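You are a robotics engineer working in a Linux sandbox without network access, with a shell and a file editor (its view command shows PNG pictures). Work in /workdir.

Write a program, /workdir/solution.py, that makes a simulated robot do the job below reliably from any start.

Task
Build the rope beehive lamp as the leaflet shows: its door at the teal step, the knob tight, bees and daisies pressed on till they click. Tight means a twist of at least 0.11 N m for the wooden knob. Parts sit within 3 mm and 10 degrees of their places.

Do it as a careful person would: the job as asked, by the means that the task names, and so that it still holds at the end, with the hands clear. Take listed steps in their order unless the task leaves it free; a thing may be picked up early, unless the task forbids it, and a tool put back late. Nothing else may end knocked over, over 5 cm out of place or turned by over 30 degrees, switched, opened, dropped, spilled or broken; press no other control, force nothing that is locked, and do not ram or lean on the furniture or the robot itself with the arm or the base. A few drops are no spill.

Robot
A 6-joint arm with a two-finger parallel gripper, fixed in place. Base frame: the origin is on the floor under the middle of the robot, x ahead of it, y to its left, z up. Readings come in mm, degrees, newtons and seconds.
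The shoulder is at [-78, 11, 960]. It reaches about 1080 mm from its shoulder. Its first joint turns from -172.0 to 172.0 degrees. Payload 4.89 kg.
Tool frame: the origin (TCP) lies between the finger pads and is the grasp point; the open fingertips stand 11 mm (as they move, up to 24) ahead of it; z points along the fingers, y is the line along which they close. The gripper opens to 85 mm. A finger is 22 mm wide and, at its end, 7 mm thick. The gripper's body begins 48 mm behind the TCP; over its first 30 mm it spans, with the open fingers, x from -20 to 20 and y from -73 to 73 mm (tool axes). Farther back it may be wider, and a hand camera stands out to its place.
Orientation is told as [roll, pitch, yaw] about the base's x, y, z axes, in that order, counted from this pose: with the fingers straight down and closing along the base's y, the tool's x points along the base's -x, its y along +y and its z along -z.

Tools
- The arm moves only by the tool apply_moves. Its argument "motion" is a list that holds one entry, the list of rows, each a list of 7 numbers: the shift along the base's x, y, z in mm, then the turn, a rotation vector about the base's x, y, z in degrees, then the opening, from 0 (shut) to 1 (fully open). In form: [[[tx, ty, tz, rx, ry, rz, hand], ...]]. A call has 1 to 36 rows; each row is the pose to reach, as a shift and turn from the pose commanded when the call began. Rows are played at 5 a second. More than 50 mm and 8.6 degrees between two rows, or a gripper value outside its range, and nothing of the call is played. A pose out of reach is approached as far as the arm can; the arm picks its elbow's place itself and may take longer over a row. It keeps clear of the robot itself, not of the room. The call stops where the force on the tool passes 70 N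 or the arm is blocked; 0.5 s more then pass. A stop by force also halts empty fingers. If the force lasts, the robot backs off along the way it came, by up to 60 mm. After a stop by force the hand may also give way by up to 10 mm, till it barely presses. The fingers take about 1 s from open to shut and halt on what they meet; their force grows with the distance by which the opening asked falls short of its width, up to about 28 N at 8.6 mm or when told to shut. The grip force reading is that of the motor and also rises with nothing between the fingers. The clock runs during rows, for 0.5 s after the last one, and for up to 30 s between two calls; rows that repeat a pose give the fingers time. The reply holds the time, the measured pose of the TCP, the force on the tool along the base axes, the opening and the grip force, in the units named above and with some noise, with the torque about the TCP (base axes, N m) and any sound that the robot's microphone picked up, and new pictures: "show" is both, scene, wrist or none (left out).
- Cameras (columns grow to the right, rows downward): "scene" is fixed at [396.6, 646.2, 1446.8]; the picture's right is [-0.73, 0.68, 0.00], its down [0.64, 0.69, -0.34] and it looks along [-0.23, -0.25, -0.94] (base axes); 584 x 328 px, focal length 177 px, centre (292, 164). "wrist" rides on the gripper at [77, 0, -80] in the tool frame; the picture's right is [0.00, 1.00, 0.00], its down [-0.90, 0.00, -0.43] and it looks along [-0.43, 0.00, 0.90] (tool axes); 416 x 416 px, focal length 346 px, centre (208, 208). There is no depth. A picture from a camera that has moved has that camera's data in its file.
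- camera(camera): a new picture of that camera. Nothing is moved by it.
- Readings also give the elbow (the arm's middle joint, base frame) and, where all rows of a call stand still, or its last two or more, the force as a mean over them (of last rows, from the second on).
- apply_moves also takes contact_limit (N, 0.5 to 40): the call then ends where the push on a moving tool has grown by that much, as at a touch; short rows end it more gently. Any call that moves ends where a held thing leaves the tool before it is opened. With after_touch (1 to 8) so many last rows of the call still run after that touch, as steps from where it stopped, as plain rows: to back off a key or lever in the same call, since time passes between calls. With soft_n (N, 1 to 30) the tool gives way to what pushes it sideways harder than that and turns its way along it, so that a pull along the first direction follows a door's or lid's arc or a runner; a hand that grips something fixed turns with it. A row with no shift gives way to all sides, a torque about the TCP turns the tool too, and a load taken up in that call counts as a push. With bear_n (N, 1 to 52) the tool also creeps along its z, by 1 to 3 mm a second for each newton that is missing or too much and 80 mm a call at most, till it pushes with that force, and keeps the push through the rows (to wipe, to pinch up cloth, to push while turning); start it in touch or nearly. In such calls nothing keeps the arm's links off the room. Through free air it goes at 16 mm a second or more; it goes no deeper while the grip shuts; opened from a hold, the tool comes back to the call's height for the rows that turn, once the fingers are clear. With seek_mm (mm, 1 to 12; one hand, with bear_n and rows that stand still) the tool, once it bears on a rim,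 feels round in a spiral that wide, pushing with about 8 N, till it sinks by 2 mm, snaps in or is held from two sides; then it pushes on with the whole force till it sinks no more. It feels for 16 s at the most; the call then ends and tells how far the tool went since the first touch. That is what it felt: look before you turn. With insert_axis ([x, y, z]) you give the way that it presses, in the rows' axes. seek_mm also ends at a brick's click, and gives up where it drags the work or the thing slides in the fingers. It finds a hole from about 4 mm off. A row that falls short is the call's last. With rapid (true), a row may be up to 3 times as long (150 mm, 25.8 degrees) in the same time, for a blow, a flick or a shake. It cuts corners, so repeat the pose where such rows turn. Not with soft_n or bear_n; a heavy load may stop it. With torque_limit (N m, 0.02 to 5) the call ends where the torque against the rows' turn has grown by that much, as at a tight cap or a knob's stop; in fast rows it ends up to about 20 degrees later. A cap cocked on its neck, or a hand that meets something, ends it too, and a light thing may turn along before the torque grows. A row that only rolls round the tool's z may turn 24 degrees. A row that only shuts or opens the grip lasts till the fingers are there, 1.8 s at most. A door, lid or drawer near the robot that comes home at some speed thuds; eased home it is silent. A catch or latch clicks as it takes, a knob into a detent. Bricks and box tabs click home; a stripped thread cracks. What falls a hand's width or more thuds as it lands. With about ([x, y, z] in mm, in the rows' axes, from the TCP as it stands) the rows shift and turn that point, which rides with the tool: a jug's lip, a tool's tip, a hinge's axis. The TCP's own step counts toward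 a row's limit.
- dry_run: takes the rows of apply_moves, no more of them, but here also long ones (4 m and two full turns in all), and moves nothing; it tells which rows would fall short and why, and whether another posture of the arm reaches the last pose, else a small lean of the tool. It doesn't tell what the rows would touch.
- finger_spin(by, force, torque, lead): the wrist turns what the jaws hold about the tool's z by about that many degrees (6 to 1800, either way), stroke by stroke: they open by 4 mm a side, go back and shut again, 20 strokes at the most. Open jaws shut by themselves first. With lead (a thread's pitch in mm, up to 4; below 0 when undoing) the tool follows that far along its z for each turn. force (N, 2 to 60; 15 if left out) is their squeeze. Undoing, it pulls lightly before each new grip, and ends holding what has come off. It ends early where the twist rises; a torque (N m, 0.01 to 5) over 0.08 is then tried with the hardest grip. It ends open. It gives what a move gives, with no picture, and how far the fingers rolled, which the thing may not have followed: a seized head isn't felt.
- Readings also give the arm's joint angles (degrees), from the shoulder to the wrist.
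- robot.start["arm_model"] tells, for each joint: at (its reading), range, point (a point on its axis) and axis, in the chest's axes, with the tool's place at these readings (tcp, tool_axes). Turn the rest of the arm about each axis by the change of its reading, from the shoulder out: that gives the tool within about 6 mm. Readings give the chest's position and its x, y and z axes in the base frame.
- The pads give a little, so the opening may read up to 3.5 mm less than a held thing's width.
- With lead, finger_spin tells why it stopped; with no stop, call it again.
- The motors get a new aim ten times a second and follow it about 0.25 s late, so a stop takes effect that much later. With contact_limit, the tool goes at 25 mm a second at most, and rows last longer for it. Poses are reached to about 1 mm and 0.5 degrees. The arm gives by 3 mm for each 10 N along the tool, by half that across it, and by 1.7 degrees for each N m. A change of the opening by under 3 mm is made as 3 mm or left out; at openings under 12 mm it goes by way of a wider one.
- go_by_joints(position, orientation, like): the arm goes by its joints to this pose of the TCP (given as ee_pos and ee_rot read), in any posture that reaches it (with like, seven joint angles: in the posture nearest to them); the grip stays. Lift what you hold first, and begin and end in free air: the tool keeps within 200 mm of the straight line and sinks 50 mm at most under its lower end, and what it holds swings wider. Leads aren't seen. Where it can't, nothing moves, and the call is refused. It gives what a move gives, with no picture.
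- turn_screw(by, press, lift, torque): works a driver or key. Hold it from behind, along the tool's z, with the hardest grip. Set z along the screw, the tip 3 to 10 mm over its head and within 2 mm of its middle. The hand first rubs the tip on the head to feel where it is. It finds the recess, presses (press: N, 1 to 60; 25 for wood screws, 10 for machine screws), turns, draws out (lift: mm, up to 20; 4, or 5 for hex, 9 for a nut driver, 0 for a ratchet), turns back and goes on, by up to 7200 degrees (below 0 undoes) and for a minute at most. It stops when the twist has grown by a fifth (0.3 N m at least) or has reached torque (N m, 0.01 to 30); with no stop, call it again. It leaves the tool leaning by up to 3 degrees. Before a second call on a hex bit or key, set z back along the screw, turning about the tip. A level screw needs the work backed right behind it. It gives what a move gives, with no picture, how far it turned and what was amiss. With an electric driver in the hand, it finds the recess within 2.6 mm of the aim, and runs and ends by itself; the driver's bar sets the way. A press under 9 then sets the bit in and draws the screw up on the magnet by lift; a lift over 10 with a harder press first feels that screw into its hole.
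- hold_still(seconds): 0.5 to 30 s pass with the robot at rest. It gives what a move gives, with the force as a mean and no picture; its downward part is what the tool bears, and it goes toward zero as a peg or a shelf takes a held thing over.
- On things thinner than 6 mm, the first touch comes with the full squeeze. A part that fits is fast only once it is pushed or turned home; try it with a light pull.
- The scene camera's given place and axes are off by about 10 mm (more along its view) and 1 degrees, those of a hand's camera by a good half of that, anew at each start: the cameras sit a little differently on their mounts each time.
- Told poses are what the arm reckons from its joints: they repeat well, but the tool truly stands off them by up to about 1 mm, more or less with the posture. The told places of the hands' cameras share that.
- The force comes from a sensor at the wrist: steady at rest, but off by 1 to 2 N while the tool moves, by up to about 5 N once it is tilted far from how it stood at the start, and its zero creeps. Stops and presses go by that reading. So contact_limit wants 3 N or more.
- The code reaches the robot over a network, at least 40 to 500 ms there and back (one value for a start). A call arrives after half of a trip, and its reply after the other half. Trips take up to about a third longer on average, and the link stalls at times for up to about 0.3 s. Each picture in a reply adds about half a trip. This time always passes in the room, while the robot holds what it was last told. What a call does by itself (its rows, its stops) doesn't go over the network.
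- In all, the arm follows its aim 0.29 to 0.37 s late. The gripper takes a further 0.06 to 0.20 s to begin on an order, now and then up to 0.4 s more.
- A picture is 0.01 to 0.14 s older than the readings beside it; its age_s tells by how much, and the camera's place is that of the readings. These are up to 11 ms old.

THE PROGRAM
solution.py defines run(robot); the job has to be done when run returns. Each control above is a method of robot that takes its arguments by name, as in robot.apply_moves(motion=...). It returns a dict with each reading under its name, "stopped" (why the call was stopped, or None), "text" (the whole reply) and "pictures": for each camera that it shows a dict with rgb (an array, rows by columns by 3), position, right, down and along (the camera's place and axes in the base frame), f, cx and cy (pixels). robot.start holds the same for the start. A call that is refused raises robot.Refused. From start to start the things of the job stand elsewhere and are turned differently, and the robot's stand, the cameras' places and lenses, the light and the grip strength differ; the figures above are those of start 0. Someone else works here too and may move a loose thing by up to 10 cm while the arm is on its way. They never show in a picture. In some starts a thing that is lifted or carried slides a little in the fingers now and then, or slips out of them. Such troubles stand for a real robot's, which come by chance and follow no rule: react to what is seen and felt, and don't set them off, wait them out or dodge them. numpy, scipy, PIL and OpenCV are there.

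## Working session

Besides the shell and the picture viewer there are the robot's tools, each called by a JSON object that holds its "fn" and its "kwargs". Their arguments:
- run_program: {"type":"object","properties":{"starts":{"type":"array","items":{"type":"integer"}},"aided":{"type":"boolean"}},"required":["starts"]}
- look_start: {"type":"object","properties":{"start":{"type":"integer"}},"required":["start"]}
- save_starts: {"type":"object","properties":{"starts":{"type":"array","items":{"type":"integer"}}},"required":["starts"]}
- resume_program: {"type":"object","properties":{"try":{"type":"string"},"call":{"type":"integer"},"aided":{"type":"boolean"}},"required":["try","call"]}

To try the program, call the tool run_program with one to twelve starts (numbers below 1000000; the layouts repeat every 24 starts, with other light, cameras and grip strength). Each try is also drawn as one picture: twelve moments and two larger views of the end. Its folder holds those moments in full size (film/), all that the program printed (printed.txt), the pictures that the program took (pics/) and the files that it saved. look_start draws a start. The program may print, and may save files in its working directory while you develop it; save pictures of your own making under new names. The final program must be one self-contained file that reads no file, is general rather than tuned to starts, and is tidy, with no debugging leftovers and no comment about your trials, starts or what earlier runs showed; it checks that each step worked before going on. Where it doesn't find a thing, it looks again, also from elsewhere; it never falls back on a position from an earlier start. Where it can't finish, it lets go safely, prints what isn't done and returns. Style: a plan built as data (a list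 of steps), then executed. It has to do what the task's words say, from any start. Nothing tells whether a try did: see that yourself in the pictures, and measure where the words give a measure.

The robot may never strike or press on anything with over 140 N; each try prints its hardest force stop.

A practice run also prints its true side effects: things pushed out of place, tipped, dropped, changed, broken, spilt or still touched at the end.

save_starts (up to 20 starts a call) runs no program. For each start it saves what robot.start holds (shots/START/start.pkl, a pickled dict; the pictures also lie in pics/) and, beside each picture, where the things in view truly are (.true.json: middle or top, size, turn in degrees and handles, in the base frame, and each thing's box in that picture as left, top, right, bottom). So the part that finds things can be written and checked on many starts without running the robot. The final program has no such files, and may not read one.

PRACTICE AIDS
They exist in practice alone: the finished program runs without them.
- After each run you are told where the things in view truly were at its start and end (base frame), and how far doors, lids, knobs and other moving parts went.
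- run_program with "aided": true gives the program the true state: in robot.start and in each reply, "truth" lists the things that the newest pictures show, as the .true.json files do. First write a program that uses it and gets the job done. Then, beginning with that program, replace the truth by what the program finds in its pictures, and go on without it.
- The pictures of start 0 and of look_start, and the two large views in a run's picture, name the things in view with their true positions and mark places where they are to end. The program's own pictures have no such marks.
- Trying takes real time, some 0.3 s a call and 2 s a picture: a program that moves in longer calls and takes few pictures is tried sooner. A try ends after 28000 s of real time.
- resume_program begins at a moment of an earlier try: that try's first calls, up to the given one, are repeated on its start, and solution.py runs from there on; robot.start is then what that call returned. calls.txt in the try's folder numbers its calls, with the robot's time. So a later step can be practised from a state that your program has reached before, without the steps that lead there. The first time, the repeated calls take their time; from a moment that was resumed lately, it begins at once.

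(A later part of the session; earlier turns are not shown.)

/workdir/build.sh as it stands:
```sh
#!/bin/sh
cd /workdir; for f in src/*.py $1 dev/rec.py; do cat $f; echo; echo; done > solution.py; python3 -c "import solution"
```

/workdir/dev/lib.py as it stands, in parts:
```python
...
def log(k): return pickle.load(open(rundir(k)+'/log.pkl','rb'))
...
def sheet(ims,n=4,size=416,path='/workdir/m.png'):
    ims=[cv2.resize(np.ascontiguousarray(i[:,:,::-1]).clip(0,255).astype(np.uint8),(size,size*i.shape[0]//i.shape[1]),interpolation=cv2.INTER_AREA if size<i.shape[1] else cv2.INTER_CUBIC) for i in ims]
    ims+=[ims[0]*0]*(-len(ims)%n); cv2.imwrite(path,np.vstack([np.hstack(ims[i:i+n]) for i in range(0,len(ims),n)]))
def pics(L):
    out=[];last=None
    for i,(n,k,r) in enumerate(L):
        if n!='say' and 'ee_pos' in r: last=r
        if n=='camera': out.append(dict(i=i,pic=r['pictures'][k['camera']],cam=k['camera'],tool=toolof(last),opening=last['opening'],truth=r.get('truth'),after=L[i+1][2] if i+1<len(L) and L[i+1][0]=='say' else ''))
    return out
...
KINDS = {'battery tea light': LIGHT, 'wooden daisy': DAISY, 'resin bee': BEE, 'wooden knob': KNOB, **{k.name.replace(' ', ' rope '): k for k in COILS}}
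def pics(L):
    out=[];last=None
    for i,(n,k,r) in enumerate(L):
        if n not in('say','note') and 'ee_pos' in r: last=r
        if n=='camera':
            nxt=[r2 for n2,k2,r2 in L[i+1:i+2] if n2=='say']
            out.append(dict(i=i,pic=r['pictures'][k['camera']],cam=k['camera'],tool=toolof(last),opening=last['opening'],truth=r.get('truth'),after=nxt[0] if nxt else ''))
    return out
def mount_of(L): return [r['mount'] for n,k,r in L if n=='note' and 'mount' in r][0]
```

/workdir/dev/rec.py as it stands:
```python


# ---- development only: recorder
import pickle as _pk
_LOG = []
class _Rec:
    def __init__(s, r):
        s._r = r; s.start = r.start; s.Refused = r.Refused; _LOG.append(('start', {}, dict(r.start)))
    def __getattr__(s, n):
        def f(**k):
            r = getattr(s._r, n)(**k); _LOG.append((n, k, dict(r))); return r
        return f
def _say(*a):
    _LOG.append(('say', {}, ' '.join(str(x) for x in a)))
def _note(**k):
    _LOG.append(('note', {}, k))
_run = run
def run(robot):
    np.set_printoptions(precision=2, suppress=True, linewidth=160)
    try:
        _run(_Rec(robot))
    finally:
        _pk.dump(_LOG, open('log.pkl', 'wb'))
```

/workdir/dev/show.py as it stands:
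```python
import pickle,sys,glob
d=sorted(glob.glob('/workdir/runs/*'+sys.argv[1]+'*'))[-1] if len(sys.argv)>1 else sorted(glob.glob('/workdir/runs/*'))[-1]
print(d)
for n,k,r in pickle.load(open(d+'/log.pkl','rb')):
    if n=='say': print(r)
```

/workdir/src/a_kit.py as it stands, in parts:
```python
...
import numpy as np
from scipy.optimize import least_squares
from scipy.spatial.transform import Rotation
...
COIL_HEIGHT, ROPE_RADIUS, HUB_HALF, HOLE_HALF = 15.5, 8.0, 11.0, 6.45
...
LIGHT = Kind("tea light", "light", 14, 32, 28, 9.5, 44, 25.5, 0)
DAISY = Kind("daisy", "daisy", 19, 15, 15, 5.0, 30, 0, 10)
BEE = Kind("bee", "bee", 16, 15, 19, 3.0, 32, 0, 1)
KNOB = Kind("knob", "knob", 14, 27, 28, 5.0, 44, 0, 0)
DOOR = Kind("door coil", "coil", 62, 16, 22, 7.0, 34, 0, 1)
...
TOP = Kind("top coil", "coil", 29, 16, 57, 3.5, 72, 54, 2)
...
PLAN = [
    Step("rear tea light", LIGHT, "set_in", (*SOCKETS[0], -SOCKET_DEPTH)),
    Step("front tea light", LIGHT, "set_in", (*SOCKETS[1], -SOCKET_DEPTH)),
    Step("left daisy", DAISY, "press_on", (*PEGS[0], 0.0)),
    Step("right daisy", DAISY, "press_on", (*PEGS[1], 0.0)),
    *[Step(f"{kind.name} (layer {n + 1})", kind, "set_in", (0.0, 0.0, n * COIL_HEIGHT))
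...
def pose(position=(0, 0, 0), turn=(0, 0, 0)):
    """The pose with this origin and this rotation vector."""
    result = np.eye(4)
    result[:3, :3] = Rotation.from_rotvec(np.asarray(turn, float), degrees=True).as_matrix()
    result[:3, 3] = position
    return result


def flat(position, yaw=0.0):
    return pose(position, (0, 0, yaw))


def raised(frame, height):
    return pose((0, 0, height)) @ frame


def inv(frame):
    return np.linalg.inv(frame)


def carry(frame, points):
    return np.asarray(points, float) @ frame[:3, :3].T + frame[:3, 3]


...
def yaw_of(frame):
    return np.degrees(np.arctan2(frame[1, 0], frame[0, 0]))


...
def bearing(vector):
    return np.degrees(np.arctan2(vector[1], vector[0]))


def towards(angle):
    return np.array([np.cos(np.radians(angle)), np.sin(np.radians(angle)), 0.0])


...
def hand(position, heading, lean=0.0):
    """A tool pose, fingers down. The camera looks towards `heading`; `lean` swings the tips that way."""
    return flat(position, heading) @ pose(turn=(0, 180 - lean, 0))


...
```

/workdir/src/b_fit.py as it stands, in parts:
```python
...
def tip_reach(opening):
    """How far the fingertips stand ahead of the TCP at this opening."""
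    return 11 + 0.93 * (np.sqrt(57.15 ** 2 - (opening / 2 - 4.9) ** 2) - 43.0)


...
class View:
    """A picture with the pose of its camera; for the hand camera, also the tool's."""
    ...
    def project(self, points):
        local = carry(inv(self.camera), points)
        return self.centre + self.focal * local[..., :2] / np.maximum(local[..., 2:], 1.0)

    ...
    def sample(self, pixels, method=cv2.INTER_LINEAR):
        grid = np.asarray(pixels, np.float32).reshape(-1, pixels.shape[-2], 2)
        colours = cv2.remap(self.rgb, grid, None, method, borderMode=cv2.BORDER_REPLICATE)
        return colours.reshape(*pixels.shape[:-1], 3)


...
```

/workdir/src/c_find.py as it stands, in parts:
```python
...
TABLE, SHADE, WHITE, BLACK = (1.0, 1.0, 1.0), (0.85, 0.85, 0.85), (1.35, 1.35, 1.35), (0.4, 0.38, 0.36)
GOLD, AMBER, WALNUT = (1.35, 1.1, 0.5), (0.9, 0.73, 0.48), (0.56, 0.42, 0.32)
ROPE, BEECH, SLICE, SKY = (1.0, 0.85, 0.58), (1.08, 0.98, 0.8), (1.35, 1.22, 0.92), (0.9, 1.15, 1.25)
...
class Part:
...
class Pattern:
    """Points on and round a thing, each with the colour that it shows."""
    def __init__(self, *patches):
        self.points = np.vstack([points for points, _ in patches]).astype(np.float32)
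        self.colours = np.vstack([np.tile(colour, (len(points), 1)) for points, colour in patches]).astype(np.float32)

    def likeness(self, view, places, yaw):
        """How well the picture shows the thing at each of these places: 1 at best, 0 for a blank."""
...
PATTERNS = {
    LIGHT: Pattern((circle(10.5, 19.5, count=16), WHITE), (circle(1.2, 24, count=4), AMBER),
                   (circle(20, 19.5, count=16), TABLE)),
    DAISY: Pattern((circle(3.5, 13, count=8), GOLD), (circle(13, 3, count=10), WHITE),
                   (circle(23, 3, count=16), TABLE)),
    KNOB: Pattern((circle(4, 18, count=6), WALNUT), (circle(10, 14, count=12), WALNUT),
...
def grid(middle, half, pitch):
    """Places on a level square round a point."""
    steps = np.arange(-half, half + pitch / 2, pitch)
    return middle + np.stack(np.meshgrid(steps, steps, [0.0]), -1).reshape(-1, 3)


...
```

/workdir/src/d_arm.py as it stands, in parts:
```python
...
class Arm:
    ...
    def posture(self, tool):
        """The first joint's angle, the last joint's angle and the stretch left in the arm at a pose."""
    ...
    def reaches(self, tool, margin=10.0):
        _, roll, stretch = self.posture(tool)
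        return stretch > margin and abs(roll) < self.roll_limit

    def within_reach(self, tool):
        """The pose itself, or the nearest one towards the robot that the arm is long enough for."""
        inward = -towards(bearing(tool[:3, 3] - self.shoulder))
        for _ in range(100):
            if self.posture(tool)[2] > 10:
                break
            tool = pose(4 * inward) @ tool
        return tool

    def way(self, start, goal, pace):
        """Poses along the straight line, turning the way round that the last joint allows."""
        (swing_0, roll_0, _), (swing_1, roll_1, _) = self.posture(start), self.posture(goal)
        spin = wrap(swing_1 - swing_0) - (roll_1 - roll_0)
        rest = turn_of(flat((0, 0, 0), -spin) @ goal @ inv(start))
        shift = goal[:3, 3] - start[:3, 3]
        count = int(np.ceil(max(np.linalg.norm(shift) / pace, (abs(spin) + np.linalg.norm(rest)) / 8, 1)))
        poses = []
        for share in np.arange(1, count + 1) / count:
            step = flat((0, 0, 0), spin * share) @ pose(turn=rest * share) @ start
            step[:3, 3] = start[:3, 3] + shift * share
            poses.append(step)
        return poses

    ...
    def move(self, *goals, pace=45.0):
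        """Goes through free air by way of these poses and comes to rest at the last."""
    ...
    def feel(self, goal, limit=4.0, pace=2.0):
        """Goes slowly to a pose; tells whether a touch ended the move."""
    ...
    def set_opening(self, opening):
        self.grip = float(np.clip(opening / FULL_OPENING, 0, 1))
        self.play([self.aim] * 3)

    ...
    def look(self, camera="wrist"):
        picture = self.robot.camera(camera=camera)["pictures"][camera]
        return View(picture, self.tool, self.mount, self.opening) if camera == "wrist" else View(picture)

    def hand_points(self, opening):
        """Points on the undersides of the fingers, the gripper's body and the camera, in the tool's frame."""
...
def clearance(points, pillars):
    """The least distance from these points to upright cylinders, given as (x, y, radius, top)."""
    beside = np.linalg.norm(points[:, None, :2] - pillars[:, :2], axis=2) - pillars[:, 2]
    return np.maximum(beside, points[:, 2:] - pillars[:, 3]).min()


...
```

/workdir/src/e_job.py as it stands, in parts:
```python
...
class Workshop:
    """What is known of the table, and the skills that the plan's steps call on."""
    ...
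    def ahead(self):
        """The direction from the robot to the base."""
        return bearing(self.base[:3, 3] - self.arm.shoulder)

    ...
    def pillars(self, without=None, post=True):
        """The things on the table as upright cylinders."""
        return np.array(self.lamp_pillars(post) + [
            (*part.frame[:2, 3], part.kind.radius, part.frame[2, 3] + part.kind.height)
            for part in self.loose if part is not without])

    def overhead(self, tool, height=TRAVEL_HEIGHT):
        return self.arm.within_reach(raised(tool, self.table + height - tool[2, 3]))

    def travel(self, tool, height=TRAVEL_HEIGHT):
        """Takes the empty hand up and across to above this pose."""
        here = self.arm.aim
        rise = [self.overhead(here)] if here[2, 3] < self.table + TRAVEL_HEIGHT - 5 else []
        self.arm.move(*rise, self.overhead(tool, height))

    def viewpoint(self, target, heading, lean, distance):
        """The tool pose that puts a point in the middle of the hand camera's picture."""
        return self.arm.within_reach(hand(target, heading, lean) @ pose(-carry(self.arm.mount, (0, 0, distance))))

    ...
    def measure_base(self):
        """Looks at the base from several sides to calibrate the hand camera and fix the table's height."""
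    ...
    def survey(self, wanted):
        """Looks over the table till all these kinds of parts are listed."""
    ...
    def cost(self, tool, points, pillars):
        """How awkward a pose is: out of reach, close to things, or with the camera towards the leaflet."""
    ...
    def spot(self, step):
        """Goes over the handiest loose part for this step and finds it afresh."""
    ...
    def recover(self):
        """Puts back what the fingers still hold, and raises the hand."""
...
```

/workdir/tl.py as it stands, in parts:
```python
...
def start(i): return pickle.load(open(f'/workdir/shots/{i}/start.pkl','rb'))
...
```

```bash
cd /workdir && python3 - <<'E'
import re
s=open('src/d_arm.py').read()
s=s.replace('''    def within_reach(self, tool):
        """The pose itself, or the nearest one towards the robot that the arm is long enough for."""
        inward = -towards(bearing(tool[:3, 3] - self.shoulder))
        for _ in range(100):
            if self.posture(tool)[2] > 10:
                break
            tool = pose(4 * inward) @ tool
        return tool
''','''    def within_reach(self, tool, margin=10.0):
        """The pose itself, or the nearest one towards the robot that the arm is long enough for."""
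        inward = -towards(bearing(tool[:3, 3] - self.shoulder))
        for _ in range(200):
            if self.posture(tool)[2] > margin:
                break
            tool = pose(2 * inward) @ tool
        return tool
''')
s=s.replace("            poses.append(step)\n","            poses.append(self.within_reach(step, 3))\n")
open('src/d_arm.py','w').write(s)
E
cat > dev/x3.py <<'E'
def run(robot):
    shop = Workshop(robot); arm = shop.arm
    shop.measure_base()
    shop.survey([step.kind for step in PLAN])
    def looks(p, tag):
        h = bearing(p - arm.shoulder)
        for turn, lean, dist in ((0, -25, 260), (60, 5, 260), (-60, 5, 260)):
            t = shop.viewpoint(p + (0, 0, 8), h + turn, lean, dist)
            arm.move(raised(t, max(0, shop.table + 170 - t[2, 3])))
            arm.look(); _say('look', tag, p)
    def free(kind, without):
        P = shop.pillars(without)
        best = None
        for back in range(60, 261, 20):
            for side in range(-300, 301, 20):
                p = carry(flat(shop.base[:3, 3], shop.ahead()), [(-back, side, -32)])[0]
                hull = cv2.convexHull(np.array([q for q in HULL], np.float32))
                if cv2.pointPolygonTest(hull, (float(p[0]), float(p[1])), True) < 0: continue
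                c = clearance(p[None], P)
                if best is None or c > best[0]: best = (c, p, side)
        return best
    HULL = [p.frame[:2, 3] for p in shop.loose]
    for kind in (BEE, LIGHT, KNOB, DAISY):
      try:
        step = [s for s in PLAN if s.kind is kind][0]
        part = shop.spot(step)
        P = shop.pillars(part)
        width = 32 if kind is BEE else 36 if kind is DAISY else 28
        hc = {BEE: 8, LIGHT: 13, KNOB: 13, DAISY: 6}[kind]
        if kind is DAISY: width, hc = 15, 10
        opts = []
        for hd in ((90, 270) if kind is BEE else range(0, 360, 30)):
            g = part.frame @ hand((0, 0, hc), hd, 15) @ pose((0, 0, 3.5 - tip_reach(width)))
            opts.append((shop.cost(g, arm.hand_points(width + 14), P), g))
        c, g = min(opts, key=lambda o: o[0])
        shop.travel(g); arm.set_opening(width + 14)
        arm.move(g @ pose((0, 0, -35)))
        _say('feel', arm.feel(g, 5, 4))
        arm.set_opening(width - 3)
        _say('grip', kind.name, arm.opening, arm.reply['finger_force'])
        rel = inv(g) @ part.frame
        room, p, side = free(kind, part)
        _say('free', room, p)
        heading = shop.ahead() + (90 if side > 0 else -90)
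        t = hand(p + (0, 0, 20), heading, -60) @ pose((0, 0, 3.5 - tip_reach(width)))
        if not arm.reaches(t): _say('roll', arm.posture(t))
        arm.move(shop.overhead(arm.aim), shop.overhead(t), raised(t, 15))
        _say('down', arm.feel(raised(t, -15), 3.5, 2), arm.tool[:3, 3], arm.reply['joint angles'])
        arm.look('scene'); arm.look(); _say('release')
        arm.set_opening(width + 14)
        arm.move(arm.aim @ pose((0, 0, -30)), raised(arm.aim @ pose((0, 0, -30)), 150))
        part.frame = pose(p)
        looks(p, kind.name)
      except Trouble as e:
        _say('TROUBLE', e); shop.held=None; shop.recover()
E
./build.sh dev/x3.py
```

```text
(no output)
```

{"fn": "run_program", "kwargs": {"starts": [2,4], "aided": true}}

```text
start 2: the program ran to its end; ended at 224 s after 108 calls; force stops 0; side effects: none; picture: runs/015_start2/film.png
truly, at the start (base frame, mm): wood slice base middle [663.0, 250.0, 815.0], turned -90.0 degrees; battery tea light middle [511.0, 252.0, 756.0], turned -9.0 degrees; battery tea light middle [454.0, 89.0, 756.0], turned 155.0 degrees; door rope coil middle [500.0, 573.0, 748.0], turned -91.0 degrees; door rope coil middle [517.0, -40.0, 748.0], turned -140.0 degrees; wide rope coil middle [683.0, 575.0, 748.0], turned -70.0 degrees; broad rope coil middle [776.0, -95.0, 748.0], turned -32.0 degrees; middle rope coil middle [687.0, 435.0, 748.0], turned -65.0 degrees; narrow rope coil middle [718.0, 60.0, 748.0], turned -74.0 degrees; top rope coil middle [510.0, 428.0, 748.0], turned 178.0 degrees; wooden knob middle [620.0, 82.0, 753.0], turned -75.0 degrees; resin bee middle [457.0, 331.0, 747.0], turned 0.0 degrees; resin bee middle [521.0, 98.0, 747.0], turned -32.0 degrees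; wooden daisy middle [434.0, 440.0, 747.0], turned -49.0 degrees; wooden daisy middle [492.0, 161.0, 747.0], turned -122.0 degrees
truly, at the end (base frame, mm): wood slice base middle [663.0, 250.0, 815.0], turned -90.0 degrees; battery tea light middle [511.0, 252.0, 756.0], turned -9.0 degrees; battery tea light middle [427.0, 248.0, 754.0], turned -159.0 degrees; door rope coil middle [500.0, 573.0, 748.0], turned -91.0 degrees; door rope coil middle [517.0, -40.0, 748.0], turned -140.0 degrees; broad rope coil middle [776.0, -95.0, 748.0], turned -32.0 degrees; middle rope coil middle [687.0, 435.0, 748.0], turned -65.0 degrees; narrow rope coil middle [718.0, 60.0, 748.0], turned -74.0 degrees; top rope coil middle [510.0, 428.0, 748.0], turned 178.0 degrees; wooden knob middle [627.0, 38.0, 753.0], turned -164.0 degrees; resin bee middle [665.0, -44.0, 749.0], turned 26.0 degrees; resin bee middle [521.0, 98.0, 747.0], turned -32.0 degrees; wooden daisy middle [591.0, 99.0, 747.0], turned -124.0 degrees; wooden daisy middle [492.0, 161.0, 747.0], turned -122.0 degrees; leaflet middle [887.0, 250.0, 873.0], turned -90.0 degrees

start 4: the program ran to its end; ended at 212 s after 107 calls; force stops 0; side effects: none; picture: runs/015_start4/film.png
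truly, at the start (base frame, mm): wood slice base middle [663.0, 250.0, 815.0], turned -90.0 degrees; battery tea light middle [523.0, 313.0, 756.0], turned 81.0 degrees; battery tea light middle [459.0, 373.0, 756.0], turned 82.0 degrees; door rope coil middle [509.0, 567.0, 748.0], turned -76.0 degrees; door rope coil middle [574.0, -170.0, 748.0], turned -52.0 degrees; wide rope coil middle [698.0, 575.0, 748.0], turned -75.0 degrees; broad rope coil middle [755.0, -79.0, 748.0], turned 76.0 degrees; middle rope coil middle [713.0, 435.0, 748.0], turned -60.0 degrees; narrow rope coil middle [604.0, 43.0, 748.0], turned -52.0 degrees; top rope coil middle [593.0, 435.0, 748.0], turned -115.0 degrees; wooden knob middle [596.0, -46.0, 753.0], turned -107.0 degrees; resin bee middle [513.0, 264.0, 747.0], turned 23.0 degrees; resin bee middle [455.0, 202.0, 747.0], turned 176.0 degrees; resin bee middle [504.0, 127.0, 747.0], turned 126.0 degrees; wooden daisy middle [457.0, 435.0, 747.0], turned -78.0 degrees; wooden daisy middle [500.0, 37.0, 747.0], turned 64.0 degrees
truly, at the end (base frame, mm): wood slice base middle [663.0, 250.0, 815.0], turned -90.0 degrees; battery tea light middle [523.0, 313.0, 756.0], turned 81.0 degrees; battery tea light middle [521.0, 397.0, 754.0], turned -157.0 degrees; door rope coil middle [509.0, 567.0, 748.0], turned -76.0 degrees; door rope coil middle [574.0, -170.0, 748.0], turned -52.0 degrees; wide rope coil middle [698.0, 575.0, 748.0], turned -75.0 degrees; broad rope coil middle [755.0, -79.0, 748.0], turned 76.0 degrees; middle rope coil middle [713.0, 435.0, 748.0], turned -60.0 degrees; narrow rope coil middle [604.0, 43.0, 748.0], turned -52.0 degrees; top rope coil middle [593.0, 435.0, 748.0], turned -115.0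 degrees; wooden knob middle [545.0, -41.0, 754.0], turned -155.0 degrees; resin bee middle [513.0, 264.0, 747.0], turned 23.0 degrees; resin bee middle [455.0, 202.0, 747.0], turned 176.0 degrees; resin bee middle [523.0, 125.0, 749.0], turned 23.0 degrees; wooden daisy middle [457.0, 435.0, 747.0], turned -78.0 degrees; wooden daisy middle [475.0, 110.0, 747.0], turned 10.0 degrees
```

```bash
cd /workdir && python3 dev/show.py 015_start2 | grep -v scan; python3 - <<'E'
import sys; sys.path.insert(0,'dev')
from lib import *
ims=[]
for key in ('015_start2','015_start4'):
    L=log(key); M=mount_of(L)
    for p in pics(L):
        if p['after'].startswith('look'):
            name=' '.join(p['after'].split('[')[0].split()[1:])
            q=np.array([float(x) for x in p['after'].split('[')[1].strip(']').split()])
            ts=[t for t in p['truth'] if name in t['name']]
            if not ts: print('none',p['after']); continue
            t=min(ts,key=lambda t:np.linalg.norm(np.array(t['centre'])-q))
            print(key[-1],name,t['centre'],t['yaw'],t['tilt'],t['foot_top_z'],(np.array(t['centre'])-q).round())
            v=View(p['pic'],p['tool'],M,p['opening']); c=v.project(np.array(t['centre'])).round().astype(int)
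            x,y=np.clip(c-40,0,416-80); crop=v.rgb[y:y+80,x:x+80]; ims.append(crop*min(2,235/np.percentile(crop,99.5)))
sheet(ims,6,240)
E
```

```text
/workdir/runs/015_start2
calib [ 1.36  4.46 16.19] [-0.45 -0.24 -0.1 ] [662.98 249.93 771.49] -90.13193235223956 0.1827004657935584
calib [ 1.48  4.51 16.16] [-0.44 -0.26 -0.09] [663.02 249.9  771.47] -90.18353187637746 0.2231092281203857
feel False
grip bee 32.0 20.3
free 74.2365837639266 [651.64 -36.23 739.47]
down True [657.9 -52.1 760.8] [-30.6, 54.2, 0.0, 74.6, 74.7, 58.7, 20.8]
release
look bee [651.64 -36.23 739.47]
look bee [651.64 -36.23 739.47]
look bee [651.64 -36.23 739.47]
feel False
grip tea light 27.6 8.2
free 69.71517838547743 [429.15 239.63 739.47]
down True [422.1 255.8 765.3] [43.2, 38.1, 0.0, 116.9, 123.7, 144.0, -53.1]
release
look tea light [429.15 239.63 739.47]
look tea light [429.15 239.63 739.47]
look tea light [429.15 239.63 739.47]
feel False
grip knob 26.8 20.6
free 73.51358021551474 [651.64 -36.23 739.47]
down True [658.5 -52.7 779.4] [-30.7, 52.7, 0.0, 74.3, 72.7, 58.7, 20.7]
release
look knob [651.64 -36.23 739.47]
look knob [651.64 -36.23 739.47]
look knob [651.64 -36.23 739.47]
feel False
grip daisy 14.8 16.9
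free 72.04019560393868 [605.72  74.64 739.47]
down True [612.6  58.2 771.9] [-24.0, 45.6, 0.0, 91.4, 85.4, 53.5, 25.4]
release
look daisy [605.72  74.64 739.47]
look daisy [605.72  74.64 739.47]
look daisy [605.72  74.64 739.47]
2 bee [654.0, -40.0, 749.0] 22.0 90 [737.0, 760.0] [ 2. -4. 10.]
2 bee [654.0, -40.0, 749.0] 22.0 90 [737.0, 760.0] [ 2. -4. 10.]
2 bee [654.0, -40.0, 749.0] 22.0 90 [737.0, 760.0] [ 2. -4. 10.]
2 tea light [427.0, 248.0, 754.0] -159.0 90 [736.0, 771.0] [-2.  8. 15.]
2 tea light [427.0, 248.0, 754.0] -159.0 90 [736.0, 771.0] [-2.  8. 15.]
2 tea light [427.0, 248.0, 754.0] -159.0 90 [736.0, 771.0] [-2.  8. 15.]
2 knob [627.0, 38.0, 753.0] -164.0 116 [732.0, 775.0] [-25.  74.  14.]
2 knob [627.0, 38.0, 753.0] -164.0 116 [732.0, 775.0] [-25.  74.  14.]
2 knob [627.0, 38.0, 753.0] -164.0 116 [732.0, 775.0] [-25.  74.  14.]
2 daisy [591.0, 99.0, 747.0] -124.0 0 [740.0, 755.0] [-15.  24.   8.]
2 daisy [591.0, 99.0, 747.0] -124.0 0 [740.0, 755.0] [-15.  24.   8.]
2 daisy [591.0, 99.0, 747.0] -124.0 0 [740.0, 755.0] [-15.  24.   8.]
4 bee [523.0, 125.0, 749.0] 23.0 90 [737.0, 760.0] [ 4. -1.  9.]
4 bee [523.0, 125.0, 749.0] 23.0 90 [737.0, 760.0] [ 4. -1.  9.]
4 bee [523.0, 125.0, 749.0] 23.0 90 [737.0, 760.0] [ 4. -1.  9.]
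4 tea light [521.0, 397.0, 754.0] -157.0 90 [736.0, 772.0] [ 1. 11. 14.]
4 tea light [521.0, 397.0, 754.0] -157.0 90 [736.0, 772.0] [ 1. 11. 14.]
4 tea light [521.0, 397.0, 754.0] -157.0 90 [736.0, 772.0] [ 1. 11. 14.]
4 knob [545.0, -41.0, 754.0] -155.0 90 [736.0, 771.0] [ 1. -4. 14.]
4 knob [545.0, -41.0, 754.0] -155.0 90 [736.0, 771.0] [ 1. -4. 14.]
4 knob [545.0, -41.0, 754.0] -155.0 90 [736.0, 771.0] [ 1. -4. 14.]
4 daisy [475.0, 110.0, 747.0] 10.0 0 [740.0, 755.0] [-15.  18.   7.]
4 daisy [475.0, 110.0, 747.0] 10.0 0 [740.0, 755.0] [-15.  18.   7.]
4 daisy [475.0, 110.0, 747.0] 10.0 0 [740.0, 755.0] [-15.  18.   7.]
```

View /workdir/m.png

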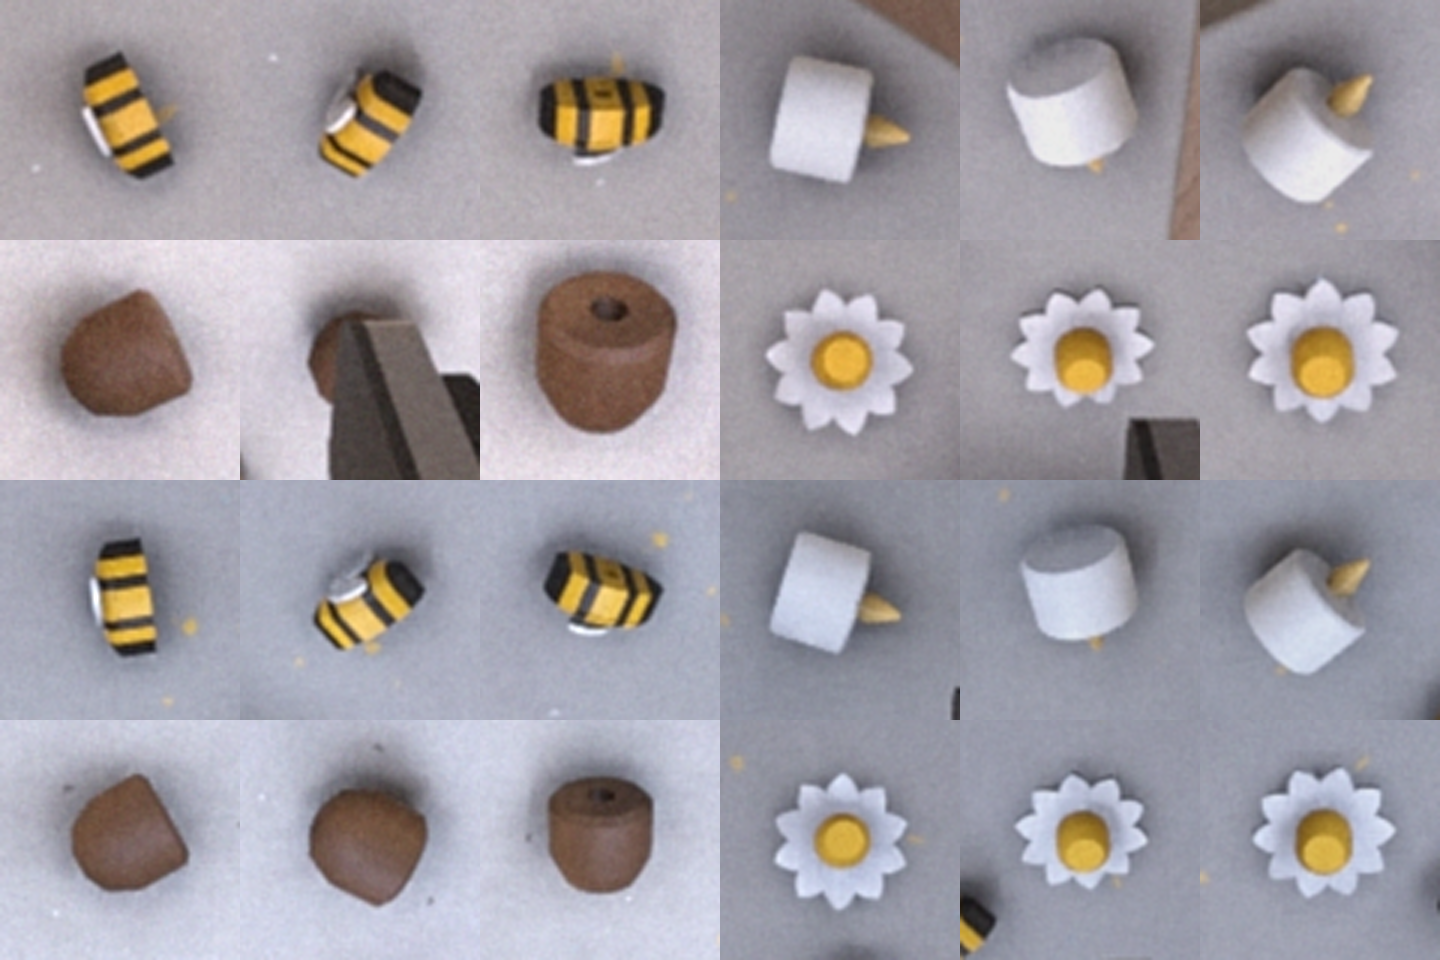

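```bash
cd /workdir && python3 - <<'E'
import sys; sys.path.insert(0,'dev')
from lib import *
ims=[]
for key in ('015_start2','015_start4'):
    L=log(key); M=mount_of(L)
    for p in pics(L):
        if p['after'].startswith('look bee'):
            q=np.array([float(x) for x in p['after'].split('[')[1].strip(']').split()])
            t=min([t for t in p['truth'] if 'bee' in t['name']],key=lambda t:np.linalg.norm(np.array(t['centre'])-q))
            v=View(p['pic'],p['tool'],M,p['opening'])
            xs,ys=np.meshgrid(np.arange(-20,20,.1),np.arange(-15,15,.1))
            P=carry(flat(np.array(t['centre'])+(0,0,4),t['yaw']),np.stack([xs,ys,0*xs],-1))
            im=v.sample(v.project(P),cv2.INTER_CUBIC); im=(im*235/np.percentile(im,99.5)).clip(0,255).astype(np.uint8).copy()
            for x in range(-15,16,5): cv2.line(im,(200+x*10,0),(200+x*10,25),(255,0,0),1)
            ims.append(im)
for t in L[0][2]['truth']:
    if 'leaf' in t['name']: print(t)
for n,k,r in L:
    if n=='camera':
        for t in r['truth']:
            if 'leaf' in t['name']: lf=t
print(lf)
sheet(ims,3,400)
E
for s in 2 3 4 6; do python3 dev/show.py 014_start$s | grep -E "^take|inspect" | awk '/^take/{n=$2" "$3} /inspect/{print n, $0}' | cut -c1-100; done
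```

```text
{'name': 'leaflet', 'centre': [887.0, 250.0, 873.0], 'size': [420.0, 193.0, 265.0], 'yaw': -90.0, 'tilt': 0, 'foot_top_z': [740.0, 1005.0]}
rear tea   inspect [0.32 0.07 0.25] [-0.27  0.39 -0.11] 0.95 
front tea   inspect [-0.27 -0.05  0.02] [ 0.45 -0.14 -2.41] 0.97 
left daisy   inspect [ 0.71 -0.92  0.24] [0.16 0.19 0.64] 0.89 heard: snap
right daisy   inspect [-0.37 -0.53  0.56] [ 0.22 -0.07 -1.16] 0.86 heard: snap
door coil   inspect [-0.05 -0.19  1.22] [ 0.18 -0.13 -0.88] 0.70 heard: snap
door coil   inspect [ 0.02 -0.14  1.31] [ 0.18  0.   -0.54] 0.69 heard: snap
wide coil   inspect [ 0.29 -0.06  1.03] [ 0.07  0.32 -0.47] 0.67 heard: snap
broad coil   inspect [0.43 0.31 1.2 ] [-0.32  0.49 -0.74] 0.70 heard: snap
middle coil   inspect [ 0.3  -0.    1.87] [-0.08  0.33 -0.13] 0.58 heard: snap
narrow coil   inspect [ 0.51 -0.23  1.71] [ 0.23  0.43 -0.4 ] 0.76 heard: snap
top coil   inspect [0.13 0.08 0.24] [-0.    0.21  0.28] 0.91 heard: snap
knob [619.53   inspect [-0.54 -0.08  1.62] [-0.11  0.35 -2.57] 0.72 heard: snap
bee on   inspect [-0.2  -0.01 -0.21] [-0.26 -0.09 -0.38] 0.60 heard: snap
bee on   inspect [0.11 0.   0.12] [-0.04  0.73 -0.75] 0.67 heard: snap
bee on   inspect [ 0.03  0.23 -0.37] [ 0.25  0.43 -0.24] 0.65 heard: snap
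rear tea   inspect [-0.22  0.14  0.27] [-0.27  0.11 -0.38] 0.99 
front tea   inspect [0.13 0.12 0.34] [ 0.29  0.21 -2.75] 0.97 
left daisy   inspect [-0.62  0.07  0.49] [0.07 0.03 0.46] 0.86 heard: snap
right daisy   inspect [0.62 0.08 0.43] [ 0.08  0.04 -0.1 ] 0.89 heard: snap
door coil   inspect [-0.02 -0.18  0.47] [ 0.19 -0.16 -0.72] 0.74 heard: snap
door coil   inspect [ 0.17 -0.2   1.08] [ 0.17  0.23 -2.31] 0.73 heard: snap
wide coil   inspect [0.17 0.29 0.79] [-0.18  0.08 -0.69] 0.67 heard: snap
broad coil   inspect [ 0.16 -0.37  0.89] [ 0.31  0.31 -0.23] 0.73 heard: snap
middle coil   inspect [0.29 0.37 1.43] [-0.23  0.21  0.46] 0.66 heard: snap
narrow coil   inspect [0.42 0.26 0.84] [-0.2   0.59 -0.26] 0.74 heard: snap
top coil   inspect [-0.13  0.05  0.44] [ 0.09 -0.11 -0.2 ] 0.97 heard: snap
knob [656.03   inspect [-0.71 -0.15  1.56] [-0.03  0.43  2.46] 0.71 heard: snap
bee on   inspect [-0.29 -0.64 -0.1 ] [ 0.48 -0.28 -0.02] 0.72 heard: snap
bee on   inspect [-0.05 -0.16 -0.63] [ 0.03  0.22 -0.4 ] 0.80 heard: snap
bee on   inspect [-0.02  0.07 -0.65] [ 0.38  0.36 -0.41] 0.75 heard: snap
rear tea   inspect [-0.14  0.16 -0.44] [-0.6   0.25 -0.98] 0.94 
front tea   inspect [-0.28  0.09  0.4 ] [ 0.29 -0.27 -1.61] 0.96 
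left daisy   inspect [-0.31  0.04  0.19] [ 0.14  0.   -0.83] 0.89 heard: snap
right daisy   inspect [-0.18 -0.37  0.43] [ 0.22  0.01 -2.49] 0.91 heard: snap
door coil   inspect [ 0.2  -0.02  0.45] [0.03 0.19 0.06] 0.76 heard: snap
door coil   inspect [-0.12  0.53 -1.07] [-0.5  -0.12 -0.47] 0.73 heard: snap
wide coil   inspect [ 0.27 -0.06  0.33] [ 0.01  0.4  -0.64] 0.74 heard: snap
broad coil   inspect [0.33 0.13 1.05] [-0.13  0.44  0.12] 0.69 heard: snap
middle coil   inspect [0.45 0.05 0.35] [0.03 0.57 0.49] 0.69 heard: snap
narrow coil   inspect [0.52 0.08 1.08] [-0.08  0.73 -0.12] 0.73 heard: snap
top coil   inspect [-0.04  0.07  0.33] [-0.02 -0.03  0.25] 0.97 heard: snap
knob [595.75   inspect [-0.63  0.03  0.96] [-0.24  0.2  -0.56] 0.72 heard: snap
bee on   inspect [-0.12 -0.09 -0.59] [ 0.17 -0.28  3.97] 0.76 heard: snap
bee on   inspect [ 0.02 -0.25 -0.16] [ 0.04  0.37 -0.64] 0.70 heard: snap
bee on   inspect [-0.04  0.12 -0.58] [ 0.17  0.42 -0.17] 0.77 heard: snap
rear tea   inspect [ 0.    0.33 -0.47] [-0.49  0.1   0.97] 0.96 
front tea   inspect [-0.32 -0.12 -0.1 ] [ 0.44 -0.21 -3.08] 0.99 
left daisy   inspect [ 0.57 -1.25  1.01] [0.18 0.19 0.05] 0.91 heard: snap
right daisy   inspect [ 0.18 -0.41  0.93] [ 0.18 -0.07  1.42] 0.90 heard: snap
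door coil   inspect [ 0.06 -0.1  -0.3 ] [ 0.09  0.12 -0.65] 0.68 heard: snap
door coil   inspect [0.02 0.5  0.41] [-0.5   0.13 -0.53] 0.70 heard: snap
wide coil   inspect [-0.05  0.28 -0.36] [-0.32 -0.11 -0.05] 0.66 heard: snap
broad coil   inspect [0.09 0.14 1.19] [-0.04  0.14 -0.79] 0.67 heard: snap
middle coil   inspect [0.14 0.2  0.51] [-0.17 -0.02 -0.27] 0.62 heard: snap
narrow coil   inspect [ 0.31 -0.1   0.93] [-0.02  0.48 -0.2 ] 0.76 heard: snap
top coil   inspect [-0.    0.02  0.12] [-0.07 -0.04 -0.23] 0.94 heard: snap
knob [646.76   inspect [ 0.22 -0.21  1.43] [-0.25 -0.33 -0.71] 0.62 heard: snap
bee on   inspect [-0.27 -0.76 -0.17] [ 0.36 -0.39  1.85] 0.79 heard: snap
bee on   inspect [0.05 0.2  0.28] [-0.28  0.34  0.2 ] 0.74 heard: snap
bee on   inspect [ 0.12  0.17 -0.43] [0.34 0.4  0.19] 0.67 heard: snap
```

View /workdir/m.png

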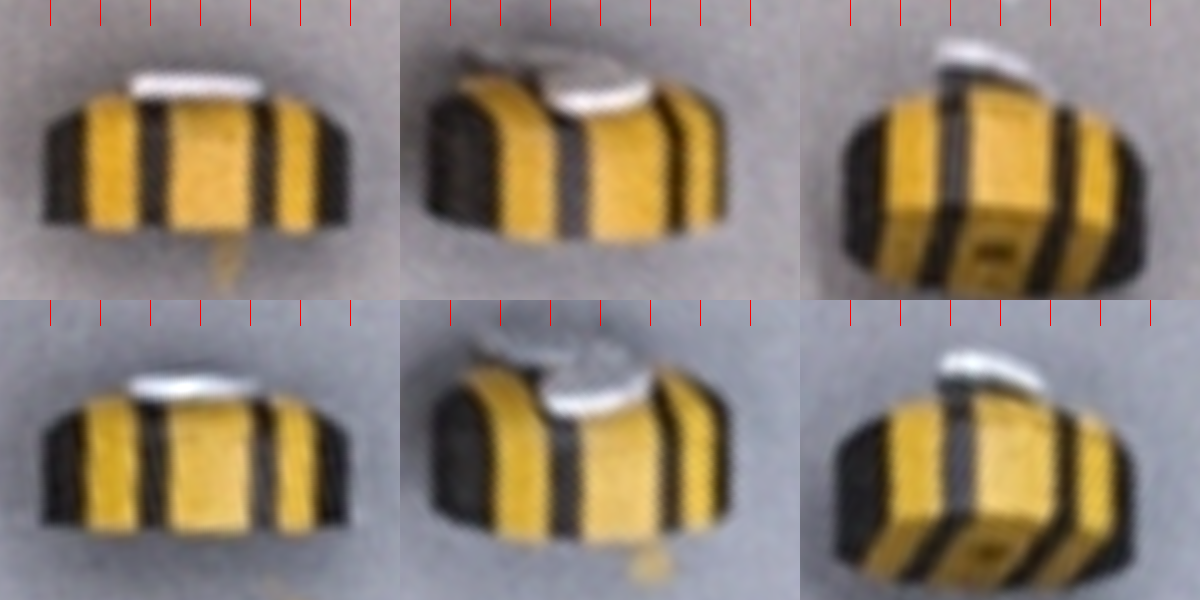

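```bash
cd /workdir && cat > src/c_stray.py <<'E'
# ---------------------------------------------------------------- finding a part that has fallen

RESTS = {LIGHT: (0, 90, 135), DAISY: (0, 140, 180), KNOB: (0, 90, 116, 180), BEE: (0, 90, 180, -90)}  # about its x
CUBE = np.stack(np.meshgrid(*[(-1.0, 0.0, 1.0)] * 3), -1).reshape(-1, 3)


def pieces_of(kind, x, y, z):
    """Which of these points lie in each coloured piece of a part."""
    radius = np.hypot(x, y)
    if kind is LIGHT:
        return [((radius < 14) & (z < 20), WHITE), (radius < np.interp(z, (20, 24, 32), (2.4, 3.9, 0.8), 0), GOLD)]
    if kind is DAISY:
        return [((radius < 16.8 + 2.2 * np.cos(10 * np.arctan2(y, x))) & (z < 3), WHITE),
                (radius < np.interp(z, (3, 11.4, 15), (7.5, 7.5, 5.1), 0), GOLD)]
    if kind is KNOB:
        return [(radius < np.interp(z, (0, 4, 16.3, 24.3, 27), (11, 14, 14, 9.9, 4.7)), WALNUT),
                ((radius < 3.5) & (z < 2), BLACK)]
    if kind is BEE:
        body = np.hypot(x / 15.9, y / 8.35) < np.interp(z, (9.9, 12.4, 14), (1, 0.8, 0.47), right=0)
        stripes = np.digitize(x, (-11, -6, -3, 5, 8, 12)) % 2 == 1
        wing_x, wing_y = x + 1.1, abs(y) - 4.86
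        wings = np.hypot((0.89 * wing_x - 0.45 * wing_y) / 7.55, (0.45 * wing_x + 0.89 * wing_y) / 3.6) < 1
        return [(body, BLACK), (body & stripes, GOLD), (wings & (z > 13), WHITE)]
    middle = kind.radius - ROPE_RADIUS
    door = (kind is DOOR) & (abs(x) < 17) & (y < 0)
    square = np.maximum(abs(x), abs(y))
    return [((square < HUB_HALF) | ((abs(y) < 4) & (abs(x) < middle)), BEECH), (square < HOLE_HALF, BLACK),
            ((np.hypot(radius - middle, z - ROPE_RADIUS) < ROPE_RADIUS) & ~door, ROPE)]


class Figure:
    """The coloured surface of a part, to be compared with pictures in any attitude."""

    def __init__(self, kind):
        self.kind = kind
        self.pitch = 2.0 if kind.family == "coil" else 1.0
        across = np.arange(-kind.radius, kind.radius, self.pitch)
        cells = np.stack(np.meshgrid(across, across, np.arange(0, kind.height, self.pitch), indexing="ij"), -1)
        cells += self.pitch / 2
        colours = np.zeros(cells.shape)
        for inside, colour in pieces_of(kind, *np.moveaxis(cells, -1, 0)):
            colours[inside] = colour
        solid = colours.any(-1)
        skin = solid & ~ndimage.binary_erosion(solid)
        slopes = np.stack([ndimage.gaussian_filter(solid * -1.0, 1.2, order, mode="constant")
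                           for order in np.eye(3, dtype=int)], -1)[skin]
        self.points, self.colours = cells[skin], colours[skin]
        self.normals = slopes / (np.linalg.norm(slopes, axis=1, keepdims=True) + 1e-9)
        self.middle = np.array([0, 0, cells[solid][:, 2].mean()])

    def resting(self, roll):
        """Its pose when rolled about its x axis and laid down with its middle over the origin."""
        frame = pose(turn=(roll, 0, 0))
        frame[:3, 3] = -np.r_[carry(frame, self.middle)[:2], carry(frame, self.points)[:, 2].min() - self.pitch / 2]
        return frame

    def pattern(self, frame, sight, grain):
        """What it shows to a look along `sight`, at points `grain` pitches apart."""
        sight = sight / np.linalg.norm(sight)
        axes = Rotation.align_vectors([sight], [(0, 0, -1)])[0].as_matrix()
        points, size = carry(frame, self.points), grain * self.pitch
        local = points @ axes
        corner = local[:, :2].min(0) - 4 * size
        cells = ((local[:, :2] - corner) // size).astype(int)
        nearest = np.full(cells.max(0) + 5, -1)
        order = np.argsort(local[:, 2])
        nearest[tuple(cells[order].T)] = order
        shown = nearest[nearest >= 0]
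        light = 0.72 + 0.28 * self.normals[shown] @ frame[2, :3]
        distance = ndimage.distance_transform_edt(nearest < 0) * grain
        around = corner + (np.argwhere((distance > 0) & (distance < 5)) + 0.5) * size
        around = np.c_[around, np.full(len(around), local[:, 2].mean())] @ axes.T
        return Pattern((points[shown], self.colours[shown] * light[:, None]), (around, SHADE))

    def match(self, views, frame, shifts, grain=2):
        """The best mean likeness among these shifts of a pose, and the shifted pose."""
        middle = carry(frame, self.middle)
        scores = np.mean([self.pattern(frame, middle - view.camera[:3, 3], grain).likeness(view, shifts, 0)
                          for view in views], 0)
        return scores.max(), pose(shifts[scores.argmax()]) @ frame

    def guesses(self, view, places):
        """For each way to lie, the best likeness at each place and the yaw that gives it."""
        yaws = np.arange(0, 360, 30)
        for roll in RESTS.get(self.kind, (0,)):
            rest = self.resting(roll)
            pattern = self.pattern(rest, np.array([0, 0, -1.0]), 3)
            yield rest, *pattern.best(view, places, yaws[:1] if roll == 0 and not self.kind.symmetry else yaws)

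    def refine(self, views, frame):
        """Shifts and turns a pose till it suits the views best. Gives the likeness and the pose."""
        for step in (4, 4, 3, 3, 2, 2, 1.5, 1):
            about = pose(carry(frame, self.middle))
            turns = np.vstack([np.zeros(3), np.eye(3), -np.eye(3)]) * np.degrees(step / self.kind.radius)
            score, frame = max((self.match(views, about @ pose(turn=turn) @ inv(about) @ frame, step * CUBE)
                                for turn in turns), key=lambda result: result[0])
        return score, frame

    def locate(self, views, near):
        """Finds the part within a few centimetres of a place, at any height and in any attitude."""
        places = grid(near, 30, 3)
        starts = []
        for rest, scores, yaws in self.guesses(views[0], places):
            for turn in (0, 180):
                frame = flat(places[scores.argmax()], yaws[scores.argmax()] + turn) @ rest
                ray = views[0].camera[:3, 3] - frame[:3, 3]
                shifts = np.vstack([ray * rise / ray[2] + grid((0, 0, 0), 3, 3) for rise in range(-36, 61, 4)])
                starts.append(self.match(views, frame, shifts, 3))
        starts.sort(key=lambda start: -start[0])
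        score, frame = max((self.refine(views, frame) for _, frame in starts[:4]), key=lambda result: result[0])
        return Part(self.kind, frame, score)


FIGURES = {kind: Figure(kind) for kind in PATTERNS}
E
sed -i 's/^from scipy.optimize/from scipy import ndimage\nfrom scipy.optimize/' src/a_kit.py
python3 - <<'E'
s=open('/workdir/src/c_find.py').read()
s=s.replace("self.colours = np.vstack([np.tile(colour, (len(points), 1)) for points, colour in patches]).astype(np.float32)",
"self.colours = np.vstack([np.broadcast_to(colour, np.shape(points)) for points, colour in patches])\n        self.colours = self.colours.astype(np.float32)")
open('/workdir/src/c_find.py','w').write(s)
E
cat > dev/t20.py <<'E'
import sys,time; sys.path.insert(0,'/workdir/dev')
from lib import *
def over(v,part):
    F=FIGURES[part.kind]; c=v.project(carry(part.frame,F.middle)).round().astype(int); w=int(max(80,part.kind.radius*3.4)); S_=240/w
    x,y=np.clip(c-w//2,0,416-w); crop=v.rgb[y:y+w,x:x+w]; im=cv2.resize((crop*min(2,235/np.percentile(crop,99.5))).clip(0,255).astype(np.uint8),(240,240),interpolation=cv2.INTER_CUBIC)
    to=lambda P: ((v.project(carry(part.frame,P))-[x,y]+.5)*S_-.5).round().astype(np.int32)
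    cv2.polylines(im,[cv2.convexHull(to(F.points))],True,(255,0,0),1)
    a=to(np.array([[0,0,0],[0,0,30],[25,0,0.]])); cv2.line(im,tuple(a[0]),tuple(a[1]),(0,0,255),1); cv2.line(im,tuple(a[0]),tuple(a[2]),(0,200,0),1)
    return im
if __name__=='__main__':
  ims=[]
  for key in ('015_start2','015_start4'):
    L=log(key); M=mount_of(L)
    P=[p for p in pics(L) if p['after'].startswith('look')]
    for j in range(0,len(P),3):
        p=P[j]; name=' '.join(p['after'].split('[')[0].split()[1:])
        q=np.array([float(x) for x in p['after'].split('[')[1].strip(']').split()])
        t=min([t for t in p['truth'] if name in t['name']],key=lambda t:np.linalg.norm(np.array(t['centre'])-q))
        V=[View(p['pic'],p['tool'],M,p['opening']) for p in P[j:j+3]]
        near=np.r_[np.array(t['centre'][:2])+(9,-12),739.5]
        for pair in ((2,0),(1,2),(0,1)):
            kind=KINDS[t['name']]; t0=time.time(); part=FIGURES[kind].locate([V[i] for i in pair],near)
            print(key[-1],name,pair,'%.2f'%part.merit,carry(part.frame,[0,0,kind.height/2])-t['centre'],'tilt %.0f/%d'%(np.degrees(np.arccos(part.frame[2,2])),t['tilt']),'up %.0f'%bearing(part.frame[:3,2]),'yaw %.0f/%d'%(yaw_of(part.frame),t['yaw']),'%.1fs'%(time.time()-t0))
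            ims.append(over(V[pair[0]],part))
        print('   wrong kinds',[(k.name,round(float(FIGURES[k].locate(V[::-2],near).merit),2)) for k in (BEE,LIGHT,KNOB,DAISY,TOP) if k is not kind])
  sheet(ims,6,240)
E
python3 dev/t20.py
```

```text
2 bee (2, 0) 0.88 [ 0.34 -0.64 -2.5 ] tilt 90/90 up -62 yaw 28/22 1.6s
2 bee (1, 2) 0.86 [-0.69 -0.66 -0.98] tilt 88/90 up -65 yaw 25/22 1.6s
2 bee (0, 1) 0.87 [-1.21 -0.67  0.05] tilt 86/90 up -66 yaw 23/22 1.6s
   wrong kinds [('tea light', 0.49), ('knob', 0.52), ('daisy', 0.65), ('top coil', 0.25)]
2 tea light (2, 0) 0.81 [ 1.33  0.91 -1.38] tilt 89/90 up 116 yaw -155/-159 1.8s
2 tea light (1, 2) 0.77 [ 1.3   1.18 -0.9 ] tilt 89/90 up 113 yaw -157/-159 1.8s
2 tea light (0, 1) 0.80 [ 0.58  2.1  -2.05] tilt 85/90 up 115 yaw -154/-159 1.7s
   wrong kinds [('bee', 0.36), ('knob', 0.29), ('daisy', 0.56), ('top coil', 0.09)]
2 knob (2, 0) 0.89 [-0.14  0.45 -1.09] tilt 20/116 up -36 yaw -13/-164 1.8s
2 knob (1, 2) 0.45 [  3.69  -2.49 -29.12] tilt 116/116 up 27 yaw 119/-164 1.7s
2 knob (0, 1) 0.46 [-0.74  0.81 -5.96] tilt 112/116 up -64 yaw 33/-164 1.7s
   wrong kinds [('bee', 0.43), ('tea light', 0.41), ('daisy', 0.37), ('top coil', 0.23)]
2 daisy (2, 0) 0.93 [ 0.04 -0.32 -0.52] tilt 6/0 up -83 yaw -86/-124 2.0s
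2 daisy (1, 2) 0.93 [ 0.    0.32 -0.02] tilt 6/0 up 90 yaw -90/-124 1.8s
2 daisy (0, 1) 0.92 [ 0.    0.4  -0.03] tilt 8/0 up 90 yaw 90/-124 2.1s
   wrong kinds [('bee', 0.53), ('tea light', 0.53), ('knob', 0.88), ('top coil', 0.22)]
4 bee (2, 0) 0.90 [-1.18  0.35 -1.03] tilt 92/90 up -64 yaw 27/23 1.5s
4 bee (1, 2) 0.87 [-1.17  0.35 -0.03] tilt 93/90 up -63 yaw 27/23 1.5s
4 bee (0, 1) 0.88 [-0.67 -0.65  0.05] tilt 86/90 up -63 yaw 26/23 1.4s
   wrong kinds [('tea light', 0.51), ('knob', 0.49), ('daisy', 0.62), ('top coil', 0.25)]
4 tea light (2, 0) 0.85 [ 0.87 -0.79 -1.15] tilt 97/90 up 112 yaw -158/-157 1.7s
4 tea light (1, 2) 0.83 [ 0.13  0.14 -1.61] tilt 91/90 up 115 yaw -155/-157 1.8s
4 tea light (0, 1) 0.86 [-0.18 -0.78 -0.67] tilt 92/90 up 113 yaw -156/-157 1.7s
   wrong kinds [('bee', 0.4), ('knob', 0.32), ('daisy', 0.6), ('top coil', 0.15)]
4 knob (2, 0) 0.92 [-1.03 -0.12 -2.56] tilt 95/90 up -63 yaw 29/-155 1.8s
4 knob (1, 2) 0.88 [-1.27  0.67 -2.11] tilt 97/90 up -65 yaw 25/-155 1.8s
4 knob (0, 1) 0.88 [-0.48  0.69 -4.06] tilt 93/90 up -68 yaw 22/-155 1.9s
   wrong kinds [('bee', 0.48), ('tea light', 0.44), ('daisy', 0.39), ('top coil', 0.2)]
4 daisy (2, 0) 0.92 [0. 0. 1.] tilt 0/0 up 0 yaw -65/10 2.0s
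4 daisy (1, 2) 0.92 [-0.33  0.19  0.48] tilt 7/0 up 150 yaw 151/10 2.0s
4 daisy (0, 1) 0.93 [0. 0. 2.] tilt 0/0 up 0 yaw 117/10 2.2s
   wrong kinds [('bee', 0.55), ('tea light', 0.54), ('knob', 0.28), ('top coil', 0.22)]
```

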